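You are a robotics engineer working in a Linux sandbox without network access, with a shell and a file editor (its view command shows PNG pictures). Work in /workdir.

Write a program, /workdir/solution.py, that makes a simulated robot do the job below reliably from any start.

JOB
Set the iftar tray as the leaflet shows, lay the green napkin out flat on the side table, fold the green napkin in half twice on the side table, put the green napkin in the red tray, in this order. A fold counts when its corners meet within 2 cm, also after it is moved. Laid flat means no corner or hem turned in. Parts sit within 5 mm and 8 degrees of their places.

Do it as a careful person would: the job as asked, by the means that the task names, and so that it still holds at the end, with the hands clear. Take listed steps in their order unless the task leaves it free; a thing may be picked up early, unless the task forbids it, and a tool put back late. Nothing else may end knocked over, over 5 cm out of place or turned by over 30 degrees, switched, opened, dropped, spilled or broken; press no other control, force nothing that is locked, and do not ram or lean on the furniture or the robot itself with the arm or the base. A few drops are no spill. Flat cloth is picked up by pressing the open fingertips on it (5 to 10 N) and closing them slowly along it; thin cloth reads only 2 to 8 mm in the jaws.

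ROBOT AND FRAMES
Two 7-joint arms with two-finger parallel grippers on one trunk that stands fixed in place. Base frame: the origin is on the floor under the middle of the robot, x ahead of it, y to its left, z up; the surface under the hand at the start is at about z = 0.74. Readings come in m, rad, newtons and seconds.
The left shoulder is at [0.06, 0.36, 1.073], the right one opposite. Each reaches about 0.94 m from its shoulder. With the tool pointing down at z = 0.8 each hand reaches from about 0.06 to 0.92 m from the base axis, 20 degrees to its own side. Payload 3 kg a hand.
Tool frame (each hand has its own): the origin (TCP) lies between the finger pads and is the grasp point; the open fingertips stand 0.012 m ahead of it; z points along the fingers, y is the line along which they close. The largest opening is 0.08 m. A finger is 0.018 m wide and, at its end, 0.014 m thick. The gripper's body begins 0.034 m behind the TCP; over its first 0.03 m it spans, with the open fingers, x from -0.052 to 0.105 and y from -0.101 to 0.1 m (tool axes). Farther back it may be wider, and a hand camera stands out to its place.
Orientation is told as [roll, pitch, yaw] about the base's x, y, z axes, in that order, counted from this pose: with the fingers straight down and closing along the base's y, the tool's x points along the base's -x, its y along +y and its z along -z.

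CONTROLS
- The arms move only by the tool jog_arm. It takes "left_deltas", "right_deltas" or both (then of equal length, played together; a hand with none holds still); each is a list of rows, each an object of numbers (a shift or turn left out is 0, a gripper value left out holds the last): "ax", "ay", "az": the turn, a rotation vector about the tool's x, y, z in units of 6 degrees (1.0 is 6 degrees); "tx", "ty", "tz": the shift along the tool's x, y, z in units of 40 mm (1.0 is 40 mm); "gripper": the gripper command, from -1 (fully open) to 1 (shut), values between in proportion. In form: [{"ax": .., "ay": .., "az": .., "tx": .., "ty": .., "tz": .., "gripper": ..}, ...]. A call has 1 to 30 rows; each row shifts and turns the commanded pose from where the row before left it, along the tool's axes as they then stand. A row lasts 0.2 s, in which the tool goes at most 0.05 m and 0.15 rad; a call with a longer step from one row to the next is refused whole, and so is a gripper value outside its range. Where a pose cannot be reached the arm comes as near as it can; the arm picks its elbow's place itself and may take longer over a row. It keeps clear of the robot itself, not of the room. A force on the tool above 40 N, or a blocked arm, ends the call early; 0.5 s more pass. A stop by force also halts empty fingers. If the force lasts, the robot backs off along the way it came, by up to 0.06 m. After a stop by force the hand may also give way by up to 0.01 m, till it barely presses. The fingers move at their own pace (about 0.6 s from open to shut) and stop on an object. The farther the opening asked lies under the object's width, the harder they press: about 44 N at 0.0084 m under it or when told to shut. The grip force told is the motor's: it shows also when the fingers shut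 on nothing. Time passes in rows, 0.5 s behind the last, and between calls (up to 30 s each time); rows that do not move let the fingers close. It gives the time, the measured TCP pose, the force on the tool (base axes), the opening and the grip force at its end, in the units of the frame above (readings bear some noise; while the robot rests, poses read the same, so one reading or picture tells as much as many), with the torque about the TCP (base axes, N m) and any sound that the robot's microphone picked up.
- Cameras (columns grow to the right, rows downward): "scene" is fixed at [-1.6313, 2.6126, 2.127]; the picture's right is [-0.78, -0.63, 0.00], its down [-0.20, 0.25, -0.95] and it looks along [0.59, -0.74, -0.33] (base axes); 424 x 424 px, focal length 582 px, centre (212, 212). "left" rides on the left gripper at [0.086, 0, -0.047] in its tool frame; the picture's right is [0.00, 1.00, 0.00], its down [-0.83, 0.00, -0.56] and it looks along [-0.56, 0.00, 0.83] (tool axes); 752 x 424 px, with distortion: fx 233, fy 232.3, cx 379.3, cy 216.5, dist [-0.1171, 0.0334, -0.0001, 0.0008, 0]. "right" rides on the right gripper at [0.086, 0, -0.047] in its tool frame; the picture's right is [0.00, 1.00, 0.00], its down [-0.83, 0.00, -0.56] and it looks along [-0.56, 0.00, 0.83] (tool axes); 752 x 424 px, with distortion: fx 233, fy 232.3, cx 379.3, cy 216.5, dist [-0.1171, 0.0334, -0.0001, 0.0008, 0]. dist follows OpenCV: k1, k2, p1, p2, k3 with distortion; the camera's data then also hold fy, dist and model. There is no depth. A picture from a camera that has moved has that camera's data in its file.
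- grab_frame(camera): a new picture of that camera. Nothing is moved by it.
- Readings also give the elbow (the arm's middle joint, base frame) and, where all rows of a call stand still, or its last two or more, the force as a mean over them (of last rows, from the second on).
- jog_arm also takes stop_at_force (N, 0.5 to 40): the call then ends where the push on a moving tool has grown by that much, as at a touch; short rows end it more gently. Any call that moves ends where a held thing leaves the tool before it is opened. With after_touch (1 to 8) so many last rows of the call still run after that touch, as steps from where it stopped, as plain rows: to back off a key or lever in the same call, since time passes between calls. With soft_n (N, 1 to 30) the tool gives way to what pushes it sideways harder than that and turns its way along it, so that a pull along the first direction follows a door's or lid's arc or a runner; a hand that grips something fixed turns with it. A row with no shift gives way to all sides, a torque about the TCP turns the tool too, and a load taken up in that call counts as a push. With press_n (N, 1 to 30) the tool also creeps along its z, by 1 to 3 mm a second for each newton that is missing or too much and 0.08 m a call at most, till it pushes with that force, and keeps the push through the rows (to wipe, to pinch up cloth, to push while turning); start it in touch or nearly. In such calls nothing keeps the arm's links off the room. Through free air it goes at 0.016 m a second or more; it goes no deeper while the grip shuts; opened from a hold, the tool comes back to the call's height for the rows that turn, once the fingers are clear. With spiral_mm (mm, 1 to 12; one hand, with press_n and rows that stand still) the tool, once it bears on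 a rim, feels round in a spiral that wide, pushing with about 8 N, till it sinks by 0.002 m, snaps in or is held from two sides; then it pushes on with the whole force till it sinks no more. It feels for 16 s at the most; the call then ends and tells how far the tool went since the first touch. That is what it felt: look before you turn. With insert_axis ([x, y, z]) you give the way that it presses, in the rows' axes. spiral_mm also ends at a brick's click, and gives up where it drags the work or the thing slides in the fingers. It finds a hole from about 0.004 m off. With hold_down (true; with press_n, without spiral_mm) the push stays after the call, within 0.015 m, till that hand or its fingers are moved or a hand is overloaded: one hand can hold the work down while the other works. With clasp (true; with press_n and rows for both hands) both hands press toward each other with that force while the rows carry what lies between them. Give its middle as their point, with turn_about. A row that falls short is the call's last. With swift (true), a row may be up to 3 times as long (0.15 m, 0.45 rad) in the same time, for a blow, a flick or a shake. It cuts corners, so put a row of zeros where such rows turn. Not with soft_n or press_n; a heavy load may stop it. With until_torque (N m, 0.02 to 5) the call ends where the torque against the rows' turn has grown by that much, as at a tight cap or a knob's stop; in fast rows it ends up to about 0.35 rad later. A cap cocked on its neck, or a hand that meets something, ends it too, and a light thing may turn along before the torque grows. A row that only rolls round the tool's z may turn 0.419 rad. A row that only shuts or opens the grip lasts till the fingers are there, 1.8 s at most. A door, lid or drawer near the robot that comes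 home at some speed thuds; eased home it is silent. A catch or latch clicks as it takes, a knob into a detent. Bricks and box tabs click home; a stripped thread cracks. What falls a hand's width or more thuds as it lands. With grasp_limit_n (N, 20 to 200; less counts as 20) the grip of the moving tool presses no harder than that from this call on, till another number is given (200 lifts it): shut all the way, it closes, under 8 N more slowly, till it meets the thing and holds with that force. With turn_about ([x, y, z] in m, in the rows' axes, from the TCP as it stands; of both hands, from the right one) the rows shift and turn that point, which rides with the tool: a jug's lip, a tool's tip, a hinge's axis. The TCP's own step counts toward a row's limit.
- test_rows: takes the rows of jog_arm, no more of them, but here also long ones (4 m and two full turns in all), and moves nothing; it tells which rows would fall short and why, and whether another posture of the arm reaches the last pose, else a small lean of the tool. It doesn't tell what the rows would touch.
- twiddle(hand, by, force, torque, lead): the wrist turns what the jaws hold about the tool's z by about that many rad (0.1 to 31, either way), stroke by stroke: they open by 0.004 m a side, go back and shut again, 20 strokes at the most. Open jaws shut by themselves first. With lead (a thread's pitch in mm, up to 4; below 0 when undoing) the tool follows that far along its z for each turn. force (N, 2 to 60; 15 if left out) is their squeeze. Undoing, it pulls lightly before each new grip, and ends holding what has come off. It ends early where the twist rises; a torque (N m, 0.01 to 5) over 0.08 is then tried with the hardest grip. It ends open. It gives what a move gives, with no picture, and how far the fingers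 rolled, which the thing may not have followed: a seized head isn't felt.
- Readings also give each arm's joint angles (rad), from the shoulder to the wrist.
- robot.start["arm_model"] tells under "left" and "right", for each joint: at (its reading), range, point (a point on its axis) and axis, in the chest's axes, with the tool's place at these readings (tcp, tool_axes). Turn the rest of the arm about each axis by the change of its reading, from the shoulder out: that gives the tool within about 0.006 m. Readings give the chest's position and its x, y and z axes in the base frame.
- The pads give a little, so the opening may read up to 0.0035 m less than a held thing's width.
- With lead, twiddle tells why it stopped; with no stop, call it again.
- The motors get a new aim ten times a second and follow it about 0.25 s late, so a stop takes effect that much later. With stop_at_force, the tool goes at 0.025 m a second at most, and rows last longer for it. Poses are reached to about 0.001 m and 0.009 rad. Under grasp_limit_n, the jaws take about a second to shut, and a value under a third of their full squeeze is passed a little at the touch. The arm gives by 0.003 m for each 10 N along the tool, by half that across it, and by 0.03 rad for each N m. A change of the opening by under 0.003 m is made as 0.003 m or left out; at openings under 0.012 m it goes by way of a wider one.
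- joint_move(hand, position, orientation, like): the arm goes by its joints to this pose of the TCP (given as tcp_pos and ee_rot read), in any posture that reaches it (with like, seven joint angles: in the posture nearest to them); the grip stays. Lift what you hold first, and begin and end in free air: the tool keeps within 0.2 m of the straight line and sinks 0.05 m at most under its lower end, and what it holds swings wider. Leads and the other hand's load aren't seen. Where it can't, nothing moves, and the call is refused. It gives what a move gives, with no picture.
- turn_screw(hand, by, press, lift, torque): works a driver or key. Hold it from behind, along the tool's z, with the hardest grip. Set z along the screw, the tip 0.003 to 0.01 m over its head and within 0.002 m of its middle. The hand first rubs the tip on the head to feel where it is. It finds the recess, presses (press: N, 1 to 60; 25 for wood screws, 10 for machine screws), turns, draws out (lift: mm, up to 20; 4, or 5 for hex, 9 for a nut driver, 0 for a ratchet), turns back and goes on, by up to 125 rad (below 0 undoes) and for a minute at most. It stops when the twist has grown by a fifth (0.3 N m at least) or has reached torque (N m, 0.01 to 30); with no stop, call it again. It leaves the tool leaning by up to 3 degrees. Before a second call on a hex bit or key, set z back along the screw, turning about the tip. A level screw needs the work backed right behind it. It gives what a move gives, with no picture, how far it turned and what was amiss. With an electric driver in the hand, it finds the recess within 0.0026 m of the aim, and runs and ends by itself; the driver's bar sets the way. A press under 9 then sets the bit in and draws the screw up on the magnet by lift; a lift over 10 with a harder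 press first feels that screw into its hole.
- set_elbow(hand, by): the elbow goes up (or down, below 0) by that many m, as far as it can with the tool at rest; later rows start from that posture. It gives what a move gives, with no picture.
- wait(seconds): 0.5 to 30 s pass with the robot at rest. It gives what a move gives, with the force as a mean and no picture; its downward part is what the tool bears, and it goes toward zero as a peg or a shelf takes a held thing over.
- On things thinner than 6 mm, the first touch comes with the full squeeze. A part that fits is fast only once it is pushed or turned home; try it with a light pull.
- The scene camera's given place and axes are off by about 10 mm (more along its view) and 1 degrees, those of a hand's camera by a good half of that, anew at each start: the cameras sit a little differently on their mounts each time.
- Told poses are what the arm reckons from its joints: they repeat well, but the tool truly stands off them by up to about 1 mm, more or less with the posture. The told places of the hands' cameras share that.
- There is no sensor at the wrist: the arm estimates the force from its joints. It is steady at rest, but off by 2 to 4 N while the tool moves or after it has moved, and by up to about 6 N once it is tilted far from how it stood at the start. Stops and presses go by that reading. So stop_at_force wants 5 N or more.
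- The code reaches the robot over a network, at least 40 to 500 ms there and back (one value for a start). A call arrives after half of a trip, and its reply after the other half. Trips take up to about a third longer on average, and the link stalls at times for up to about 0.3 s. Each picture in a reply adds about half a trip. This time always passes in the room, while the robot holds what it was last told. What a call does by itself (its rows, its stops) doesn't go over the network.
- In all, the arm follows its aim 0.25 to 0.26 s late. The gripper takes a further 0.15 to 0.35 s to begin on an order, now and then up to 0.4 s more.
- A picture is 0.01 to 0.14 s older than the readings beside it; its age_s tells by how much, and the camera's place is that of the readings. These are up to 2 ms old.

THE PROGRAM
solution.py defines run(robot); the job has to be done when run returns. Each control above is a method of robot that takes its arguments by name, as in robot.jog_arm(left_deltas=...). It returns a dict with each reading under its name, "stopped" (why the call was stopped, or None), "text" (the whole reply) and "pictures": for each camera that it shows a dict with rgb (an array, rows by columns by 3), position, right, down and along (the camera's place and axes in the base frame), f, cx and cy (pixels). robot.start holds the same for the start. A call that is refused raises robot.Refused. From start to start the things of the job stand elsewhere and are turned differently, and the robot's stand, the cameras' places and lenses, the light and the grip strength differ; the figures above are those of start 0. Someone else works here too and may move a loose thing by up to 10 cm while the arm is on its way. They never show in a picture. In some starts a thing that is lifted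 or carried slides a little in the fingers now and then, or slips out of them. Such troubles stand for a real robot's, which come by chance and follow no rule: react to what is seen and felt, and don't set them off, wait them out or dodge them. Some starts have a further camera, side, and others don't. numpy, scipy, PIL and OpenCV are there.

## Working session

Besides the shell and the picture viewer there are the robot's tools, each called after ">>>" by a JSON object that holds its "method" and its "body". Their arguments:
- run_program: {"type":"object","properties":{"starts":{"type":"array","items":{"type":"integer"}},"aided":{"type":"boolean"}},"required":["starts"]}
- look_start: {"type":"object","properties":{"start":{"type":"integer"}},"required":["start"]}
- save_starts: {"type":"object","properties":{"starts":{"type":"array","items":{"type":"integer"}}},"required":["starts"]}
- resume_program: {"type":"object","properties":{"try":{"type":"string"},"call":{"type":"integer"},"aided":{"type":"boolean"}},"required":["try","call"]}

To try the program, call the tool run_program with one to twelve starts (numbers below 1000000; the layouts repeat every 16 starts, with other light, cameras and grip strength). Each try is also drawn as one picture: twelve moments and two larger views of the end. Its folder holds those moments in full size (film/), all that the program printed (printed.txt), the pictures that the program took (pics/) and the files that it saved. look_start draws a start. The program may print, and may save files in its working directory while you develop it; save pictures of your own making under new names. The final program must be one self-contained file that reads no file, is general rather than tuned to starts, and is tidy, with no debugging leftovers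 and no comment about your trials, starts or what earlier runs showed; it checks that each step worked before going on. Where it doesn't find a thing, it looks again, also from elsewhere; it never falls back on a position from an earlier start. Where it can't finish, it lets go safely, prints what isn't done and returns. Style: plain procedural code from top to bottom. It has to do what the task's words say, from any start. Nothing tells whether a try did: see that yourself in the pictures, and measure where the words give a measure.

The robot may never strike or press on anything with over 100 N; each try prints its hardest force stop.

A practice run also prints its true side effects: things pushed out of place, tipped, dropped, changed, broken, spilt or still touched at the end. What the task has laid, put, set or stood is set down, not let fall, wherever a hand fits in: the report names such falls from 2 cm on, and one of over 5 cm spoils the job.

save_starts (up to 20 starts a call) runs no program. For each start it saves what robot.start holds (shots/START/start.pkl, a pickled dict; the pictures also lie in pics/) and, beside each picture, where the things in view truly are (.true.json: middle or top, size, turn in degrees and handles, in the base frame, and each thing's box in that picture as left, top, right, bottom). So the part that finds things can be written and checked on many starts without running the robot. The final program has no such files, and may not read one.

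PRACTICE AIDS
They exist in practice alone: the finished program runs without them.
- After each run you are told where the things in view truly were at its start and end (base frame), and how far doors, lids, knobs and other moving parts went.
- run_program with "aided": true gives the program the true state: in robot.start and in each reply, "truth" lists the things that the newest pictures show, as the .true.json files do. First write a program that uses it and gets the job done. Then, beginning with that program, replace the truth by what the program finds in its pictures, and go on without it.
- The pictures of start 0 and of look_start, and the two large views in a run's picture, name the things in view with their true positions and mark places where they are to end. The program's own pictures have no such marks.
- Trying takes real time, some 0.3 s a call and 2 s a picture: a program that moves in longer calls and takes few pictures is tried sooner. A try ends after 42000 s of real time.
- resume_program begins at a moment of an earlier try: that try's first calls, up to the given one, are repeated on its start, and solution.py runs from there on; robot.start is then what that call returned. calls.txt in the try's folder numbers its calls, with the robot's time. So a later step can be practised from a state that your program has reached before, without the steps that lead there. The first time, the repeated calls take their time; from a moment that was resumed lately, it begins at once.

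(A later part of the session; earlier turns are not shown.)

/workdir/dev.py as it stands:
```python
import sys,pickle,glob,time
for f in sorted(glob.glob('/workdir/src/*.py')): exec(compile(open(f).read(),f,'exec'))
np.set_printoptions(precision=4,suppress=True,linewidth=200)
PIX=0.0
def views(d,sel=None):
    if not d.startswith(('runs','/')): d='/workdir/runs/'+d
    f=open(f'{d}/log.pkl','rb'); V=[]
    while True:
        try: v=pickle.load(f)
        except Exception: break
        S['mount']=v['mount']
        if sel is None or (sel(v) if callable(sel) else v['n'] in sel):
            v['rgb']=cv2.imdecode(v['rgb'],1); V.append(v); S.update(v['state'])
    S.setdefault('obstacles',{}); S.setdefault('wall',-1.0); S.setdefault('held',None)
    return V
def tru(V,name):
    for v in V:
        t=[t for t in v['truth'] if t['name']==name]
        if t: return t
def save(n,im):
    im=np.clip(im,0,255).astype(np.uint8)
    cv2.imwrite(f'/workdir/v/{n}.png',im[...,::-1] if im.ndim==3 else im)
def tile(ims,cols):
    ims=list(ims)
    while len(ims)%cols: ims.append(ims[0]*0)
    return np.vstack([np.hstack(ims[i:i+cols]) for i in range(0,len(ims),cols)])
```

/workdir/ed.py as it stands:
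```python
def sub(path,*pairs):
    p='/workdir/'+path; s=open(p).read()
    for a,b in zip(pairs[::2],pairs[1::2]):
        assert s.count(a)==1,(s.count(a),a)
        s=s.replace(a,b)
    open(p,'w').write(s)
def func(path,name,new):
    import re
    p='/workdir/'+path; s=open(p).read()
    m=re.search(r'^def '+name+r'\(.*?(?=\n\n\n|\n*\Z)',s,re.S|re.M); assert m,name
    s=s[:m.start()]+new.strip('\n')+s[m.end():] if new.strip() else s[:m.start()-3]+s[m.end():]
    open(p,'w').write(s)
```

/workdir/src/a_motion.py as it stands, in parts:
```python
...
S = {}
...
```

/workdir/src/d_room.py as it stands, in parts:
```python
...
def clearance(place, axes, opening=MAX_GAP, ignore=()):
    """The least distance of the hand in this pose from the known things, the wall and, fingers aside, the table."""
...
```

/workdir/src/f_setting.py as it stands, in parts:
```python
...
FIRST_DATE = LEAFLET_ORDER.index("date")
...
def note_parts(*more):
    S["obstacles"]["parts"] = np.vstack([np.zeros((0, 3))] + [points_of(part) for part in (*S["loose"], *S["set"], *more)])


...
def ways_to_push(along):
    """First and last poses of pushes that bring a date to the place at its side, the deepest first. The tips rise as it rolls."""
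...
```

```bash
cd /workdir && ls && grep -n "def \|^[A-Z_]* *=" src/f_setting.py && cat t65.py
```

```text
__pycache__
ak.py
ba.py
build.sh
cands.pkl
crop.py
dates.pkl
dev.py
ed.py
exp
fake.py
feats.pkl
final_v1.py
kin.py
lg.sh
mont.py
naps.py
nl.sh
p1.py
p2.py
pics
plain.py
res.pkl
runs
sc.py
sheet.py
shots
sl.sh
solution.py
src
start0
t10.py
t11.py
t12.py
t13.py
t14.py
t15.py
t16.py
t2.py
t20.py
t21.py
t22.py
t23.py
t24.py
t25.py
t26.py
t27.py
t28.py
t29.py
t3.py
t30.py
t31.py
t32.py
t33.py
t34.py
t35.py
t36.py
t37.py
t38.py
t39.py
t4.py
t40.py
t41.py
t42.py
t43.py
t44.py
t45.py
t46.py
t47.py
t48.py
t49.py
t5.py
t50.py
t51.py
t52.py
t53.py
t54.py
t55.py
t56.py
t57.py
t58.py
t59.py
t6.py
t60.py
t61.py
t62.py
t63.py
t64.py
t65.py
t7.py
t8.py
t9.py
tab.py
v
variants.txt
wd.py
z2.py
zoom.py
5:LEAFLET_ORDER = ("coaster", "glass", "cover", "bowl", "date", "date", "date")
6:STANDS_ON = {"glass": "coaster", "cover": "glass", "date": "bowl"}
7:FIRST_DATE = LEAFLET_ORDER.index("date")
8:DATE_PLACES = (0.0, 0.019, -0.019)    # side by side in the bowl, toward the glass
9:DATE_IN_HAND = np.array([0.0, 0.0, 0.0085])
10:STANCES_OVER_BOWL = ((0, 0), (0, -8), (0, -16), (180, 24), (180, 30), (180, 36))    # the hand's yaw from the tray's, and its pitch
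11:YAWS = range(0, 360, 15)
13:PROFILE = {"coaster": ((0, 0.03), (-0.016, 0.027)),
19:JAWS = {"coaster": (0.08, 0.05, 0.064), "glass": (0.08, 0.054, 0.062), "cover": (0.044, 0.009, 0.02), "bowl": (0.026, 0.0012, 0.008),
22:LIGHT_GRIP = 0.0012   # dates are soft: the jaws close only this far beyond the least that they may read
25:def points_of(part):
30:def note_parts(*more):
34:def close_views(middle, views=()):
44:def look_closer(part, views=()):
54:def survey(spots, kinds):
72:def loose_parts(kind):
87:def tipped(axis, slope):
92:def grips_of(part, how, pitch=0.0):
119:def ease(goal, opening):
128:def backed(goal, distance):
132:def lifted(goal, height):
136:def ranked(grips, opening):
142:def with_room_at_seat(part, grips):
150:def come_near(goals, near, opening):
160:def most_like(goals, goal):
165:def in_hand():
172:def note_held(part):
177:def take(part, how, pitch=0.0):
202:def ways_to_put(centre, slope):
208:def set_down(goal, leeway=0.012):
220:def look_after(part):
229:def lay_ready(part, pitch):
241:    def laid(axes):
256:def seat_of(kind):
263:def in_row(along):
268:def row_so_far():
273:def row_is_true():
278:def next_in_row():
287:def dates_in_bowl(views):
299:def count_dates(*views):
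305:def pitch_of(axes):
309:def over_bowl(offset):
320:    def dislike(goal):
327:def check_seat(view, kind):
342:def ways_to_seat(kind):
348:def bring_to_seat(kind):
363:def behind_date(along, side, axes, height, apart):
374:def ways_to_push(along):
384:def push_aside(along):
393:def check_set(kind):
409:def set_next_part():
432:def put_back():
446:def set_tray():
456:def look_round():
exec(open('dev.py').read())
# room for push_aside in all tray layouts
T={101:(.45,-.042,-88,.779,-.093,-102),102:(.49,-.126,171,.794,-.206,-84),103:(.411,-.118,91,.802,-.202,-109),104:(.537,-.228,118,.88,-.28,-90),105:(.464,.047,-85,.795,-.025,-88),107:(.449,-.175,-76,.788,-.217,-87),109:(.542,-.252,-103,.88,-.309,-89),110:(.447,-.119,80,.763,-.214,-88),111:(.434,-.162,-91,.732,-.181,-87)}
class Stop(Exception): pass
def come_near(goals,near,o):
    raise Stop(f"{pitch_of(goals[0][1]):.0f}/{((goals[0][0]+box_corners([-.009,.009],[0],[TIP])@goals[0][1].T)[:,2].min()-.7483)*1000:.0f}")
for s,t in T.items():
    S.update(obstacles={},wall=-.88,held=None,loose=[],set=[],margin=.004)
    note_tray(np.array(t[:3])); note_leaflet(np.array([t[3]-.07,t[4],t[5]]))
    for k in LEAFLET_ORDER[:4]: S['set'].append({'kind':k,'centre':seat_of(k),'axis':UP})
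    out=[]
    for al in (-.014,-.008,-.0035,.0035,.008,.014):
        S['set'][4:]=[{'kind':'date','centre':in_row(al),'axis':at(direction(t[2]+90),0)}]; note_parts()
        try: push_aside(al)
        except Stop as e: out.append(str(e))
        except RuntimeError: out.append('none')
    print(s,out)
    for al in (-.014,-.008,-.0035,.0035,.008,.014):
        S['set'][4:]=[{'kind':'date','centre':in_row(al),'axis':at(direction(t[2]+90),0)}]; note_parts()
        w=next(ways_to_push(al),None)
        S['set'][4:]=[]; note_parts()
        if w: print('   ',al,'min clearance down',round(1000*min(clearance(*lifted(w[0],h),0.) for h in np.arange(0,.051,.003)),1),'along',round(1000*min(clearance(w[0][0]+p*(w[1][0]-w[0][0]),w[0][1],0.) for p in np.linspace(0,1,8)),1),end=';')
    print()
```

```bash
cd /workdir && cat src/f_setting.py
```

```text
# ---------------------------------------------------------------- setting the tray with the right hand

LEAFLET_ORDER = ("coaster", "glass", "cover", "bowl", "date", "date", "date")
STANDS_ON = {"glass": "coaster", "cover": "glass", "date": "bowl"}
FIRST_DATE = LEAFLET_ORDER.index("date")
DATE_PLACES = (0.0, 0.019, -0.019)    # side by side in the bowl, toward the glass
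DATE_IN_HAND = np.array([0.0, 0.0, 0.0085])
STANCES_OVER_BOWL = ((0, 0), (0, -8), (0, -16), (180, 24), (180, 30), (180, 36))    # the hand's yaw from the tray's, and its pitch
YAWS = range(0, 360, 15)
# Circles that make up each part: how far along its axis, and their radius.
PROFILE = {"coaster": ((0, 0.03), (-0.016, 0.027)),
           "glass": np.linspace((0, 0.029), (-0.088, 0.024), 9),
           "cover": ((-0.009, 0.025), (0, 0.031), (0.005, 0.018), (0.024, 0.007)),
           "bowl": ((0, 0.042), (0, 0.039), (-0.004, 0.038), (-0.008, 0.0365), (-0.025, 0.034)),
           "date": ((-0.017, 0.004), (-0.009, 0.008), (0, 0.009), (0.009, 0.008), (0.017, 0.004))}
# For each way of gripping: the opening to come with, and the least and the most that the jaws read on the part.
JAWS = {"coaster": (0.08, 0.05, 0.064), "glass": (0.08, 0.054, 0.062), "cover": (0.044, 0.009, 0.02), "bowl": (0.026, 0.0012, 0.008),
        "date": (0.05, 0.0322, 0.038), "date across": (0.031, 0.0147, 0.026), "date askew": (0.046, 0.0147, 0.038),
        "glass across": (0.076, 0.045, 0.062)}
LIGHT_GRIP = 0.0012   # dates are soft: the jaws close only this far beyond the least that they may read


def points_of(part):
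    ring = circle(72) @ crosswise(part["axis"], np.array([0.6, 0.5, 0.62]))
    return np.vstack([part["centre"] + along * part["axis"] + radius * ring for along, radius in PROFILE[part["kind"]]])


def note_parts(*more):
    S["obstacles"]["parts"] = np.vstack([np.zeros((0, 3))] + [points_of(part) for part in (*S["loose"], *S["set"], *more)])


def close_views(middle, views=()):
    """These views, and as many more from close by as make two."""
    views = list(views)
    for more in (50, -20, 100):
        if len(views) < 2:
            views += filter(None, [look_at("right", middle, bearing("right", middle) + more, 30, 0.2)])
    require(views, "there is no room for a close look")
    return views


def look_closer(part, views=()):
    """The part as two close views show it near the pose it was last known in, or None if it is not there."""
    middle = middle_of(part)
    views = close_views(middle, views)
    if part["kind"] == "date":
        part = best_of(views, "date", *resting_poses("date", middle[:2]))
    part = measured(views, part)
    return part if is_there(part) and part["match"] > 0.19 else None


def survey(spots, kinds):
    """Look down on these spots (x, y and the way to look) for the board and for the parts of these kinds that are not yet set."""
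    views = list(filter(None, [look_at("right", at(spot, BOARD_Z), spot[2], 30, 0.28) for spot in spots]))
    require(views, "there is no room to look for the parts")
    board = None if "board" in S else find_board(views)
    if board is not None:
        S["board"] = board
        S["obstacles"]["board"] = raised(placed(board, plan_grid(-BOARD_HALF, BOARD_HALF + 0.001, 0.005).reshape(-1, 2)), BOARD_Z - 0.003)
    S["loose"] = [part for part in S["loose"] if part["kind"] not in kinds]
    for kind in kinds:
        missing = LEAFLET_ORDER[len(S["set"]):].count(kind)
        if missing:
            found = find_parts(views, kind, S["loose"] + S["set"], 3 if kind == "glass" else missing)
            sure = (look_closer(part) if kind == "glass" and part["match"] < 0.32 else part for part in found)
            S["loose"] += itertools.islice(filter(None, sure), missing)
            note_parts()


def loose_parts(kind):
    """The parts of this kind that lie about, looked for where the last one was lost and then from ever new places."""
    if "lost at" in S:
        xy = S.pop("lost at")
        survey([np.r_[xy, bearing("right", xy) + more] for more in (-20, 40, 100)], [kind])
    for spots in (((-0.15, -0.24, 80), (0.02, -0.34, 80), (0.17, -0.3, 80)),
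                  ((0.12, -0.12, 70), (0.0, 0.0, 60), (-0.1, -0.16, 60)),
                  ((-0.1, -0.38, 20), (0.05, -0.22, 0), (0.2, -0.42, 10))):
        if all(part["kind"] != kind for part in S["loose"]):
            survey(np.array(spots) + at(S["tray"], 0), ("cover", "bowl", "coaster", "date", "glass"))
    found = [part for part in S["loose"] if part["kind"] == kind]
    require(found, f"no {kind} is to be seen")
    return found


def tipped(axis, slope):
    """The least turn that gives this axis that slope in degrees."""
    return turn(np.cross(axis, UP), slope - np.degrees(np.arcsin(np.clip(axis[2], -1, 1))))


def grips_of(part, how, pitch=0.0):
    """Poses in which the hand may grip the part in this way, each with how much less it is liked."""
    centre, axis = part["centre"], part["axis"]
    along = heading(axis)
    if how == "glass across":
        return [((middle_of(part) + slide * axis + 0.005 * UP, attitude(along + more, lean, roll)), abs(lean) + abs(roll) + 1000 * abs(slide))
                for more, lean, roll, slide in itertools.product((0, 180), (0, -15, 15), (0, -15, 15), (0, -0.015, 0.015, -0.028, 0.028))]
    if how in ("date across", "date askew"):
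        turns = [(attitude(along + more, lean), abs(wrap(more, 180)) + 2 * abs(lean)) for more in YAWS for lean in (0, -24, 24, -38, 38)
                 if how == "date askew" or abs(wrap(more, 180)) <= 30]
        return [((centre - rise * axes[:, 2] + slide * axes[:, 0], axes), askew / 3 + 3000 * (abs(slide) + rise))
                for axes, askew in turns for rise in (0.0075, 0.01) for slide in (0, -0.005, 0.005)]
    if how == "date":
        leans = [(pitch + facets * DATE_FACET + off, 2 * abs(off)) for facets in (-1, 0, 1) for off in (0, -8, 8)]
        turns = [(attitude(along + more, lean), abs(lean) + dislike) for more in (90, -90) for lean, dislike in leans if abs(lean) < 46]
        return [((centre - axes @ DATE_IN_HAND, axes), dislike) for axes, dislike in turns if tilt_of(part) < 12]
    if on_its_side(part):
        return [((centre - 0.016 * axis, attitude(along, lean)), 55 - lean) for lean in (55, 48)]
    level = tipped(axis, 90).T
    if how == "bowl":
        walls = [(level @ attitude(yaw), side, lean) for yaw in YAWS for side in (1, -1) for lean in (16, 6)]
        return [((centre + side * 0.04 * axes[:, 1], turn(axes[:, 0], side * lean) @ axes), 32 - 2 * lean) for axes, side, lean in walls]
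    rise = {"coaster": 0.0, "glass": -0.012, "cover": 0.022}[how]
    return [((centre + (rise + shallow) * axis, level @ attitude(yaw, lean)), abs(lean) + 3000 * shallow)
            for yaw in YAWS for lean in (0, -14, 14) for shallow in (0.0, 0.004)]


def ease(goal, opening):
    """How much room hand and arm have in this pose, and how little the wrist is twisted. Below 0 there is no room."""
    wrist, twist, bend = wrist_of("right", *goal)
    tips = goal[0] + np.vstack([box_corners(*box.T) for box in hand_boxes(opening)[:2]]) @ goal[1].T
    room = min(clearance(*goal, opening, ("held",)) - S["margin"], tips[:, 2].min() - TABLE_Z - 0.001,
               reach_margin("right", *goal) + 0.03, np.linalg.norm(wrist[:2]) - FOLDED_ARM, 0.001 * (bend + 22))
    return room if room < 0 else 0.05 + min(room, 0.012) + 0.1 * min(reach_margin("right", *goal), 0.03) - 0.012 * (twist / 120) ** 2


def backed(goal, distance):
    return goal[0] - distance * goal[1][:, 2], goal[1]


def lifted(goal, height):
    return goal[0] + height * UP, goal[1]


def ranked(grips, opening):
    """The poses among the grips that leave room, the easiest first."""
    eased = [(ease(goal, opening), dislike, goal) for goal, dislike in grips]
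    return [goal for room, _, goal in sorted(eased, key=lambda e: 0.0004 * e[1] - e[0]) if room > 0]


def with_room_at_seat(part, grips):
    """Those of the grips round an upright part with which it can also be put on its seat, liked the more the easier that is."""
    kind = part["kind"]
    there = grips_of(dict(part, centre=seat_of(kind), axis=UP), kind)
    rooms = np.reshape([ease(goal, JAWS[kind][0]) for goal, _ in there], (len(YAWS), -1)).max(0)
    return [(goal, dislike - 2500 * room) for (goal, dislike), room in zip(grips, itertools.cycle(rooms)) if room > 0]


def come_near(goals, near, opening):
    """Take the hand to the pose near the first of the goals that the arm reaches, and give that goal, or None."""
    for goal in goals[:10]:
        path = route("right", near(goal), 0.0, opening)
        if feasible({"right": path + [goal]}):
            follow({"right": path}, step=0.035 if S["held"] else 0.045, opening=None if S["held"] else opening)
            return goal
    return None


def most_like(goals, goal):
    require(goals, "the hand finds no room")
    return min(goals, key=lambda g: np.linalg.norm(g[0] - goal[0]) + 0.1 * np.linalg.norm(g[1] - goal[1]))


def in_hand():
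    """The held part in the base frame, after a check that the jaws still read its width."""
    held, (place, axes) = S["held"], pose("right")
    require(JAWS[held["how"]][1] < gap("right") < JAWS[held["how"]][2], f"the {held['kind']} is not in the fingers")
    return dict(held, centre=place + axes @ held["centre"], axis=axes @ held["axis"])


def note_held(part):
    place, axes = pose("right")
    S["held"] = dict(part, centre=(part["centre"] - place) @ axes, axis=part["axis"] @ axes)


def take(part, how, pitch=0.0):
    """Look at the part once more from just above it, grip it and lift it. Tells whether there was room for this grip."""
    kind, opening = part["kind"], JAWS[how][0]
    note_parts()
    grips = grips_of(part, how, pitch)
    goals = ranked(grips if kind == "date" or on_its_side(part) else with_room_at_seat(part, grips), opening)
    note_parts(part)
    straighten("right")
    goal = come_near(goals, lambda g: backed(g, 0.065 if kind == "glass" else 0.05), opening)
    if goal is None:
        return False
    view = look("right")
    require(is_there(measured([view], part)), f"the {kind} is no longer where it was seen")
    part = measured([view, view], part, part["views"])
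    note_parts()
    goal = most_like([grip for grip, _ in grips_of(part, how, pitch) if ease(grip, opening) > -0.004], goal)
    follow({"right": [backed(goal, 0.04), goal]}, step=0.003 if kind == "date" else 0.005, stop_at_force=8)
    set_fingers("right", JAWS[how][1] - LIGHT_GRIP if kind == "date" else 0.0, grasp_limit_n=20 if kind == "date" else 25)
    closing = pose("right")[1][:, 1] * (how != "bowl")
    note_held(dict(part, how=how, origin=goal, centre=part["centre"] - closing * ((part["centre"] - pose("right")[0]) @ closing)))
    in_hand()
    move("right", *lifted(goal, 0.035), step=0.015)
    return True


def ways_to_put(centre, slope):
    """Poses of the hand that bring the held part's own point to centre, its axis at that slope."""
    level = pose("right")[1] if S["held"]["kind"] == "date" else tipped(in_hand()["axis"], slope) @ pose("right")[1]
    return [(centre - axes @ S["held"]["centre"], axes) for axes in (turn(UP, yaw) @ level for yaw in YAWS)]


def set_down(goal, leeway=0.012):
    """Lower the held part to goal or till it touches, let it go and draw the hand back."""
    move("right", *lifted(goal, 0.022), step=0.015)
    kind = in_hand()["kind"]
    jog(rows_along({"right": [lifted(goal, height) for height in (0.004, 0.002, 0.001, 0.0)]}, 0.004), stop_at_force=7)
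    in_hand()
    require(pose("right")[0][2] < goal[0][2] + leeway, f"the {kind} met something on its way down")
    set_fingers("right", min(gap("right") + (0.005 if kind == "date" else 0.016), MAX_GAP))
    S["held"] = None
    move("right", *backed(pose("right"), 0.055), step=0.015)


def look_after(part):
    """The part as it is seen, from where the hand stands and from above, near the pose in which it was let go."""
    note_parts(part)
    S["lost at"] = middle_of(part)[:2]
    seen = look_closer(part, [look("right")])
    require(seen, f"the {part['kind']} is not where it was let go")
    return seen


def lay_ready(part, pitch):
    """Move a lying glass or a date, that cannot be gripped as its place needs, to a spot where it can."""
    kind = part["kind"]
    require(any(take(part, how) for how in JAWS if how.startswith(kind + " ")), f"the hand finds no room at the {kind}")
    if kind == "glass":
        middle, slope = at(placed(S["tray"], [0, -0.03]), TRAY_Z + GLASS_LYING), np.degrees(GLASS_SLOPE)
    else:
        spots = placed(S.get("board", S["tray"]), plan_grid([-0.1, -0.04], [0.101, 0.041], 0.02).reshape(-1, 2))
        spot = max(spots, key=lambda xy: min(np.linalg.norm(S["obstacles"]["parts"][:, :2] - xy, axis=1).min(), 0.09)
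                   - 0.5 * abs(np.linalg.norm(xy - SHOULDER["right"][:2]) - 0.42) + 0.2 * np.linalg.norm(xy - seat_of("cover")[:2]))
        middle, slope = at(spot, surface_z(spot) + HEIGHT[kind] + 0.001 + 0.008 * abs(in_hand()["axis"][2])), 0

    def laid(axes):
        axis = axes @ S["held"]["axis"]
        axis = tipped(axis, slope) @ axis
        return {"kind": kind, "axis": axis, "centre": middle + axis * (HEIGHT[kind] / 2 if kind == "glass" else 0)}

    goals = [(laid(axes)["centre"] - axes @ S["held"]["centre"], axes) for _, axes in ways_to_put(middle, slope)]
    after = [max(ease(grip, JAWS[kind][0]) - 0.0004 * dislike for grip, dislike in grips_of(laid(goal[1]), kind, pitch)) for goal in goals]
    opening = gap("right") + 0.016
    goal = come_near(ranked([(g, -2500 * room) for g, room in zip(goals, after) if room > 0], opening), lambda g: lifted(g, 0.035), opening)
    require(goal, f"the hand finds no room to lay the {kind} down")
    part = laid(goal[1])
    set_down(goal)
    S["loose"].append(look_after(part))


def seat_of(kind):
    """Where a part of this kind belongs; for dates, the middle of their row."""
    ring = placed(S["tray"], BOWL_RING if kind in ("bowl", "date") else GLASS_RING)
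    below = next((part["centre"][:2] for part in S["set"] if part["kind"] == STANDS_ON.get(kind)), ring)
    return at(below + np.clip((ring - below) / 2, -0.0008, 0.0008), SEAT_Z[kind])


def in_row(along):
    """The place in the bowl that far along the row of dates."""
    return seat_of("date") + along * at(direction(S["tray"][2]), 0)


def row_so_far():
    """How far along the row each date in the bowl lies."""
    return [(date["centre"] - seat_of("date"))[:2] @ direction(S["tray"][2]) for date in S["set"][FIRST_DATE:]]


def row_is_true():
    """Whether each of the three dates in the bowl lies within 5 mm of its place."""
    return np.abs(np.sort(row_so_far()) - np.sort(DATE_PLACES)).max() < 0.005


def next_in_row():
    """The place for the next date, moved a little where a neighbour leaves it too little room."""
    free = list(DATE_PLACES)
    for along in row_so_far():
        del free[np.abs(np.subtract(free, along)).argmin()]
    crowding = sum(np.sign(free[0] - along) * max(2 * RADIUS["date"] + 0.0005 - abs(free[0] - along), 0) for along in row_so_far())
    return in_row(free[0] + np.clip(crowding, -0.0025, 0.0025))


def dates_in_bowl(views):
    """The dates that these views show in the bowl."""
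    row, across = at(direction(S["tray"][2]), 0), raised(direction(S["tray"][2] + np.array([70, 80, 90, 100, 110])).T, 0)
    centres = seat_of("date") + np.multiply.outer(np.arange(-0.026, 0.027, 0.002), row)
    guesses = [best_of(views, "date", np.repeat(centre + np.outer([-0.003, 0, 0.003], across[2]), 5, 0), np.tile(across, (3, 1))) for centre in centres]
    dates = []
    for guess in sorted(guesses, key=lambda date: -date["match"]):
        if guess["match"] > 0.15 and all(abs((guess["centre"] - date["centre"]) @ row) > 0.014 for date in dates):
            dates += filter(is_there, [refine(views, guess, (0.001, 0.001, 0), (0.05, 0.05, 0))])
    return dates[:len(DATE_PLACES)]


def count_dates(*views):
    """Look into the bowl, and take the dates that lie in it as set."""
    S["set"][FIRST_DATE:] = dates_in_bowl(close_views(seat_of("date"), views))
    note_parts()


def pitch_of(axes):
    return np.degrees(np.arcsin(axes[2, 0]))


def over_bowl(offset):
    """Poses, as low as the fingers get, that hold a date over its place: they do not fit between it and the bowl's wall.

    Those that bring a held date down on a flat side come first, as it then does not roll."""
    goals, seat = [], next_in_row()
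    for (more, pitch), roll in itertools.product(STANCES_OVER_BOWL, (0, -7, 7)):
        axes = attitude(S["tray"][2] + more, pitch, roll)
        poses = ((seat + height * UP - axes @ offset, axes) for height in np.arange(0.009, 0.024, 0.0005))
        goals += itertools.islice((p for p in poses if clearance(*p, 0.041, ("held",)) > 0.0015), 1)
    goals = [goal for goal in goals if min(ease(lifted(goal, height), 0.04) for height in (0.012, 0.02, 0.03)) > 0]

    def dislike(goal):
        on_edge = abs(wrap(pitch_of(goal[1]) - pitch_of(S["held"]["origin"][1]), DATE_FACET)) if S["held"] else 0
        return goal[0][2] + 0.1 * abs(goal[1][2, 1]) + 0.005 * (wrist_of("right", *goal)[1] / 110) ** 4 + 0.0003 * on_edge

    return sorted(goals, key=dislike)


def check_seat(view, kind):
    """Measure in this view what the part is to sit on. Tells whether that is still there."""
    if kind not in STANDS_ON:
        return kind == "bowl" or len(ring_pixels(view, seat_of(kind)[:2], 0.004)) > 20
    step = LEAFLET_ORDER.index(STANDS_ON[kind])
    below = refine([view], dict(S["set"][step], axis=UP), (0.002, 0.002, 0), 0)
    if below["match"] < 0.17:
        del S["set"][step:]
        return False
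    if np.linalg.norm(below["centre"] - S["set"][step]["centre"]) > 0.0025:
        S["set"][step] = below
        note_parts()
    return True


def ways_to_seat(kind):
    if kind == "date":
        return over_bowl(S["held"]["centre"])
    return ranked([(goal, 0) for goal in ways_to_put(seat_of(kind), 90)], min(gap("right") + 0.016, MAX_GAP))


def bring_to_seat(kind):
    """Carry the held part over its seat, look at both once more, and set it down."""
    for _ in range(3):
        goal = come_near(ways_to_seat(kind), lambda g: lifted(g, 0.045), gap("right"))
        require(goal, f"the hand finds no room at the seat of the {kind}")
        view = look("right")
        if kind != "date":
            note_held(refine([view], in_hand(), (0, 0, 0.002), 0))
        if check_seat(view, kind):
            set_down(most_like(ways_to_seat(kind), goal), 0.006 if kind == "glass" else 0.012)
            return
        require(kind == "coaster" and find_tray("right"), f"the seat of the {kind} is no longer where it was")
    raise RuntimeError("the tray does not keep still")


def behind_date(along, side, axes, height, apart):
    """The pose in which the shut fingertips, that high over the bowl's floor, stand so far apart behind a date on its way to that side."""
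    lowest = (box_corners([-0.009, 0.009], [-0.014, 0.014], [TIP]) @ axes.T)[:, 2].min()
    for back in np.arange(0, 0.035, 0.0003):
        place = in_row(along - side * back) + (height - HEIGHT["date"] - lowest) * UP
        across, _, ahead = (in_row(along) - place) @ axes
        if np.hypot(max(abs(across) - 0.009, 0), max(ahead - TIP, 0)) > HEIGHT["date"] + apart:
            break
    return place, axes


def ways_to_push(along):
    """First and last poses of pushes that bring a date to the place at its side, the deepest first. The tips rise as it rolls."""
    side = np.sign(along)
    for height, roll, (more, pitch) in itertools.product(np.arange(0.002, 0.012, 0.001), (0, -7, 7), STANCES_OVER_BOWL):
        axes = attitude(S["tray"][2] + more, pitch, roll)
        start, end = behind_date(along, side, axes, height, 0.002), behind_date(side * DATE_PLACES[1], side, axes, height + 0.002, 0.0)
        if clearance(*start, 0.0) > 0.001 and min(ease(lifted(start, 0.03), 0.0), ease(lifted(end, 0.025), 0.0)) > 0:
            yield start, end


def push_aside(along):
    """Push the first date, that has not stayed in the bowl's middle, on to the place at that side with the shut fingertips."""
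    start, end = next(ways_to_push(along), (None, None))
    require(start and come_near([start], lambda g: lifted(g, 0.045), 0.0), "the hand finds no room in the bowl")
    follow({"right": [start, end]}, step=0.002, stop_at_force=6)
    follow({"right": [lifted(start, 0.012), lifted(start, 0.05)]}, step=0.01)
    count_dates(look("right"))


def check_set(kind):
    """Look at the part that was just let go on its seat. It counts as set if it is in its place, and as loose if not."""
    if kind == "date":
        S["lost at"] = seat_of(kind)[:2]
        count_dates(look("right"))
        for _ in range(2):
            if len(row_so_far()) == 1 and 0.003 < abs(row_so_far()[0]) < DATE_PLACES[1] - 0.003:
                push_aside(row_so_far()[0])
    else:
        part = look_after({"kind": kind, "centre": seat_of(kind), "axis": UP})
        if np.linalg.norm((part["centre"] - seat_of(kind))[:2]) < 0.003 and tilt_of(part) < 7:
            S["set"].append(dict(part, centre=at(part["centre"], SEAT_Z[kind])))
        else:
            S["loose"].append(part)


def set_next_part():
    """Do what comes next for the leaflet's next part, and count it as set once it is seen in its place."""
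    kind, pitch = LEAFLET_ORDER[len(S["set"])], 0.0
    if kind == "date":
        goals = over_bowl(DATE_IN_HAND)
        require(goals, "the hand finds no room over the bowl")
        pitch = wrap(pitch_of(goals[0][1]), DATE_FACET)
    part = max(loose_parts(kind), key=lambda p: reach_margin("right", p["centre"], attitude(45)) + 5 * p["centre"][2] - tries_near(p["centre"]))
    tries = tries_near(part["centre"])
    S["tried"].append(part["centre"][:2])
    S["lost at"], S["margin"] = middle_of(part)[:2], max(0.004 - 0.001 * tries, 0.001)
    S["loose"] = [other_part for other_part in S["loose"] if other_part is not part]
    part = tries and look_closer(part) or part
    if take(part, kind, pitch):
        bring_to_seat(kind)
        check_set(kind)
    else:
        require(kind == "date" or on_its_side(part), f"the hand finds no room at the {kind}")
        lay_ready(part, pitch)
    del S["lost at"]
    note_parts()


def put_back():
    """After a step on the tray broke off: set a part that is still held back where it was, and rise."""
    attempt(move, "right", *lifted(pose("right"), 0.04), step=0.007)
    if S["held"] and gap("right") < (JAWS[S["held"]["how"]][1] if S["held"]["kind"] == "date" else 0.0012):
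        S["lost at"] = pose("right")[0][:2]
    elif S["held"]:
        come_near([S["held"]["origin"]], lambda g: lifted(g, 0.035), gap("right"))
        jog(rows_along({"right": [(at(pose("right")[0], S["held"]["origin"][0][2]), pose("right")[1])]}, 0.005), stop_at_force=7)
        set_fingers("right", min(gap("right") + 0.016, MAX_GAP))
        attempt(move, "right", *backed(pose("right"), 0.055), step=0.015)
    S["held"] = None
    attempt(move, "right", *in_reach("right", at(pose("right")[0], max(pose("right")[0][2], 0.88)), pose("right")[1]))


def set_tray():
    """Set the parts in the leaflet's order. Tells whether all of them were set."""
    for _ in range(24):
        if len(S["set"]) < len(LEAFLET_ORDER) and not attempt(set_next_part):
            put_back()
            if len(S["set"]) >= FIRST_DATE:
                attempt(count_dates)
    return len(S["set"]) == len(LEAFLET_ORDER)


def look_round():
    """Find tray, leaflet and table, and measure how both cameras sit on the hands."""
    move("left", [0.45, pose("left")[0][1] + 0.2, 1.07])
    require(find_tray("right"), "the tray is not to be seen")
    require(locate_leaflet("right"), "the leaflet is not to be seen")
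    park("right")
    views = calibrate("left", [])
    require(measure_table(), "the table's edges are not to be seen")
    park("left")
    calibrate("right", views)
```

```bash
cd /workdir && python - <<'E'
from ed import *
sub('src/f_setting.py','''        if clearance(*start, 0.0) > 0.001 and min(''','''        if min(clearance(*start, 0.0), clearance(*end, 0.0)) > 0.001 and min(''',
'''    start, end = next(ways_to_push(along), (None, None))
''','''    del S["set"][FIRST_DATE:]
    note_parts()
    start, end = next(ways_to_push(along), (None, None))
''')
s=open('t65.py').read()
s=s.replace('''        w=next(ways_to_push(al),None)
        S['set'][4:]=[]; note_parts()
''','''        S['set'][4:]=[]; note_parts()
        w=next(ways_to_push(al),None)
''')
open('t65.py','w').write(s)
E
cat dev.py; cat src/*.py > /tmp/sol_new.py; python -m py_compile /tmp/sol_new.py; time python t65.py
```

```text
import sys,pickle,glob,time
for f in sorted(glob.glob('/workdir/src/*.py')): exec(compile(open(f).read(),f,'exec'))
np.set_printoptions(precision=4,suppress=True,linewidth=200)
PIX=0.0
def views(d,sel=None):
    if not d.startswith(('runs','/')): d='/workdir/runs/'+d
    f=open(f'{d}/log.pkl','rb'); V=[]
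    while True:
        try: v=pickle.load(f)
        except Exception: break
        S['mount']=v['mount']
        if sel is None or (sel(v) if callable(sel) else v['n'] in sel):
            v['rgb']=cv2.imdecode(v['rgb'],1); V.append(v); S.update(v['state'])
    S.setdefault('obstacles',{}); S.setdefault('wall',-1.0); S.setdefault('held',None)
    return V
def tru(V,name):
    for v in V:
        t=[t for t in v['truth'] if t['name']==name]
        if t: return t
def save(n,im):
    im=np.clip(im,0,255).astype(np.uint8)
    cv2.imwrite(f'/workdir/v/{n}.png',im[...,::-1] if im.ndim==3 else im)
def tile(ims,cols):
    ims=list(ims)
    while len(ims)%cols: ims.append(ims[0]*0)
    return np.vstack([np.hstack(ims[i:i+cols]) for i in range(0,len(ims),cols)])
101 ['30/2', '36/3', '36/5', '30/4', '30/4', '30/2']
    -0.014 min clearance down 1.9 along 1.9;    -0.008 min clearance down 1.6 along 1.6;    -0.0035 min clearance down 1.2 along 1.2;    0.0035 min clearance down 1.4 along 1.4;    0.008 min clearance down 1.5 along 1.5;    0.014 min clearance down 2.8 along 2.8;
102 ['0/2', '-8/2', '-8/2', '0/2', '0/2', '0/2']
    -0.014 min clearance down 8.7 along 8.7;    -0.008 min clearance down 8.2 along 8.2;    -0.0035 min clearance down 4.7 along 6.5;    0.0035 min clearance down 3.5 along 3.5;    0.008 min clearance down 5.5 along 5.5;    0.014 min clearance down 8.7 along 8.7;
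103 ['0/2', '-8/4', '-8/4', '0/4', '0/2', '0/2']
    -0.014 min clearance down 8.7 along 8.7;    -0.008 min clearance down 6.5 along 6.5;    -0.0035 min clearance down 4.7 along 4.7;    0.0035 min clearance down 1.9 along 1.9;    0.008 min clearance down 5.5 along 5.5;    0.014 min clearance down 8.7 along 8.7;
104 ['0/2', '-8/2', '-8/2', '0/2', '0/2', '0/2']
    -0.014 min clearance down 8.7 along 8.7;    -0.008 min clearance down 8.2 along 8.2;    -0.0035 min clearance down 4.7 along 6.5;    0.0035 min clearance down 3.6 along 3.6;    0.008 min clearance down 5.5 along 5.5;    0.014 min clearance down 8.7 along 8.7;
105 ['30/2', '36/3', '36/5', '30/4', '30/4', '30/2']
    -0.014 min clearance down 1.9 along 1.9;    -0.008 min clearance down 1.6 along 1.6;    -0.0035 min clearance down 1.3 along 1.3;    0.0035 min clearance down 1.4 along 1.4;    0.008 min clearance down 1.4 along 1.4;    0.014 min clearance down 2.6 along 2.6;
107 ['0/2', '-8/2', '-8/2', '0/2', '0/2', '0/2']
    -0.014 min clearance down 8.7 along 8.7;    -0.008 min clearance down 8.2 along 8.2;    -0.0035 min clearance down 4.7 along 6.5;    0.0035 min clearance down 3.6 along 3.6;    0.008 min clearance down 5.5 along 5.5;    0.014 min clearance down 8.7 along 8.7;
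109 ['30/2', '36/3', '36/5', '30/4', '30/4', '30/2']
    -0.014 min clearance down 1.9 along 1.9;    -0.008 min clearance down 1.6 along 1.6;    -0.0035 min clearance down 1.2 along 1.2;    0.0035 min clearance down 1.4 along 1.4;    0.008 min clearance down 1.5 along 1.5;    0.014 min clearance down 2.8 along 2.8;
110 ['0/2', '-8/2', '-8/2', '0/2', '0/2', '0/2']
    -0.014 min clearance down 8.8 along 8.8;    -0.008 min clearance down 8.3 along 8.3;    -0.0035 min clearance down 4.7 along 6.5;    0.0035 min clearance down 3.6 along 3.6;    0.008 min clearance down 5.6 along 5.6;    0.014 min clearance down 8.8 along 8.8;
111 ['30/2', '36/3', '36/5', '30/4', '30/4', '30/2']
    -0.014 min clearance down 1.9 along 1.9;    -0.008 min clearance down 1.6 along 1.6;    -0.0035 min clearance down 1.2 along 1.2;    0.0035 min clearance down 1.4 along 1.4;    0.008 min clearance down 1.4 along 1.4;    0.014 min clearance down 2.6 along 2.6;
real	0m25.167s
user	0m23.076s
sys	0m1.712s
```

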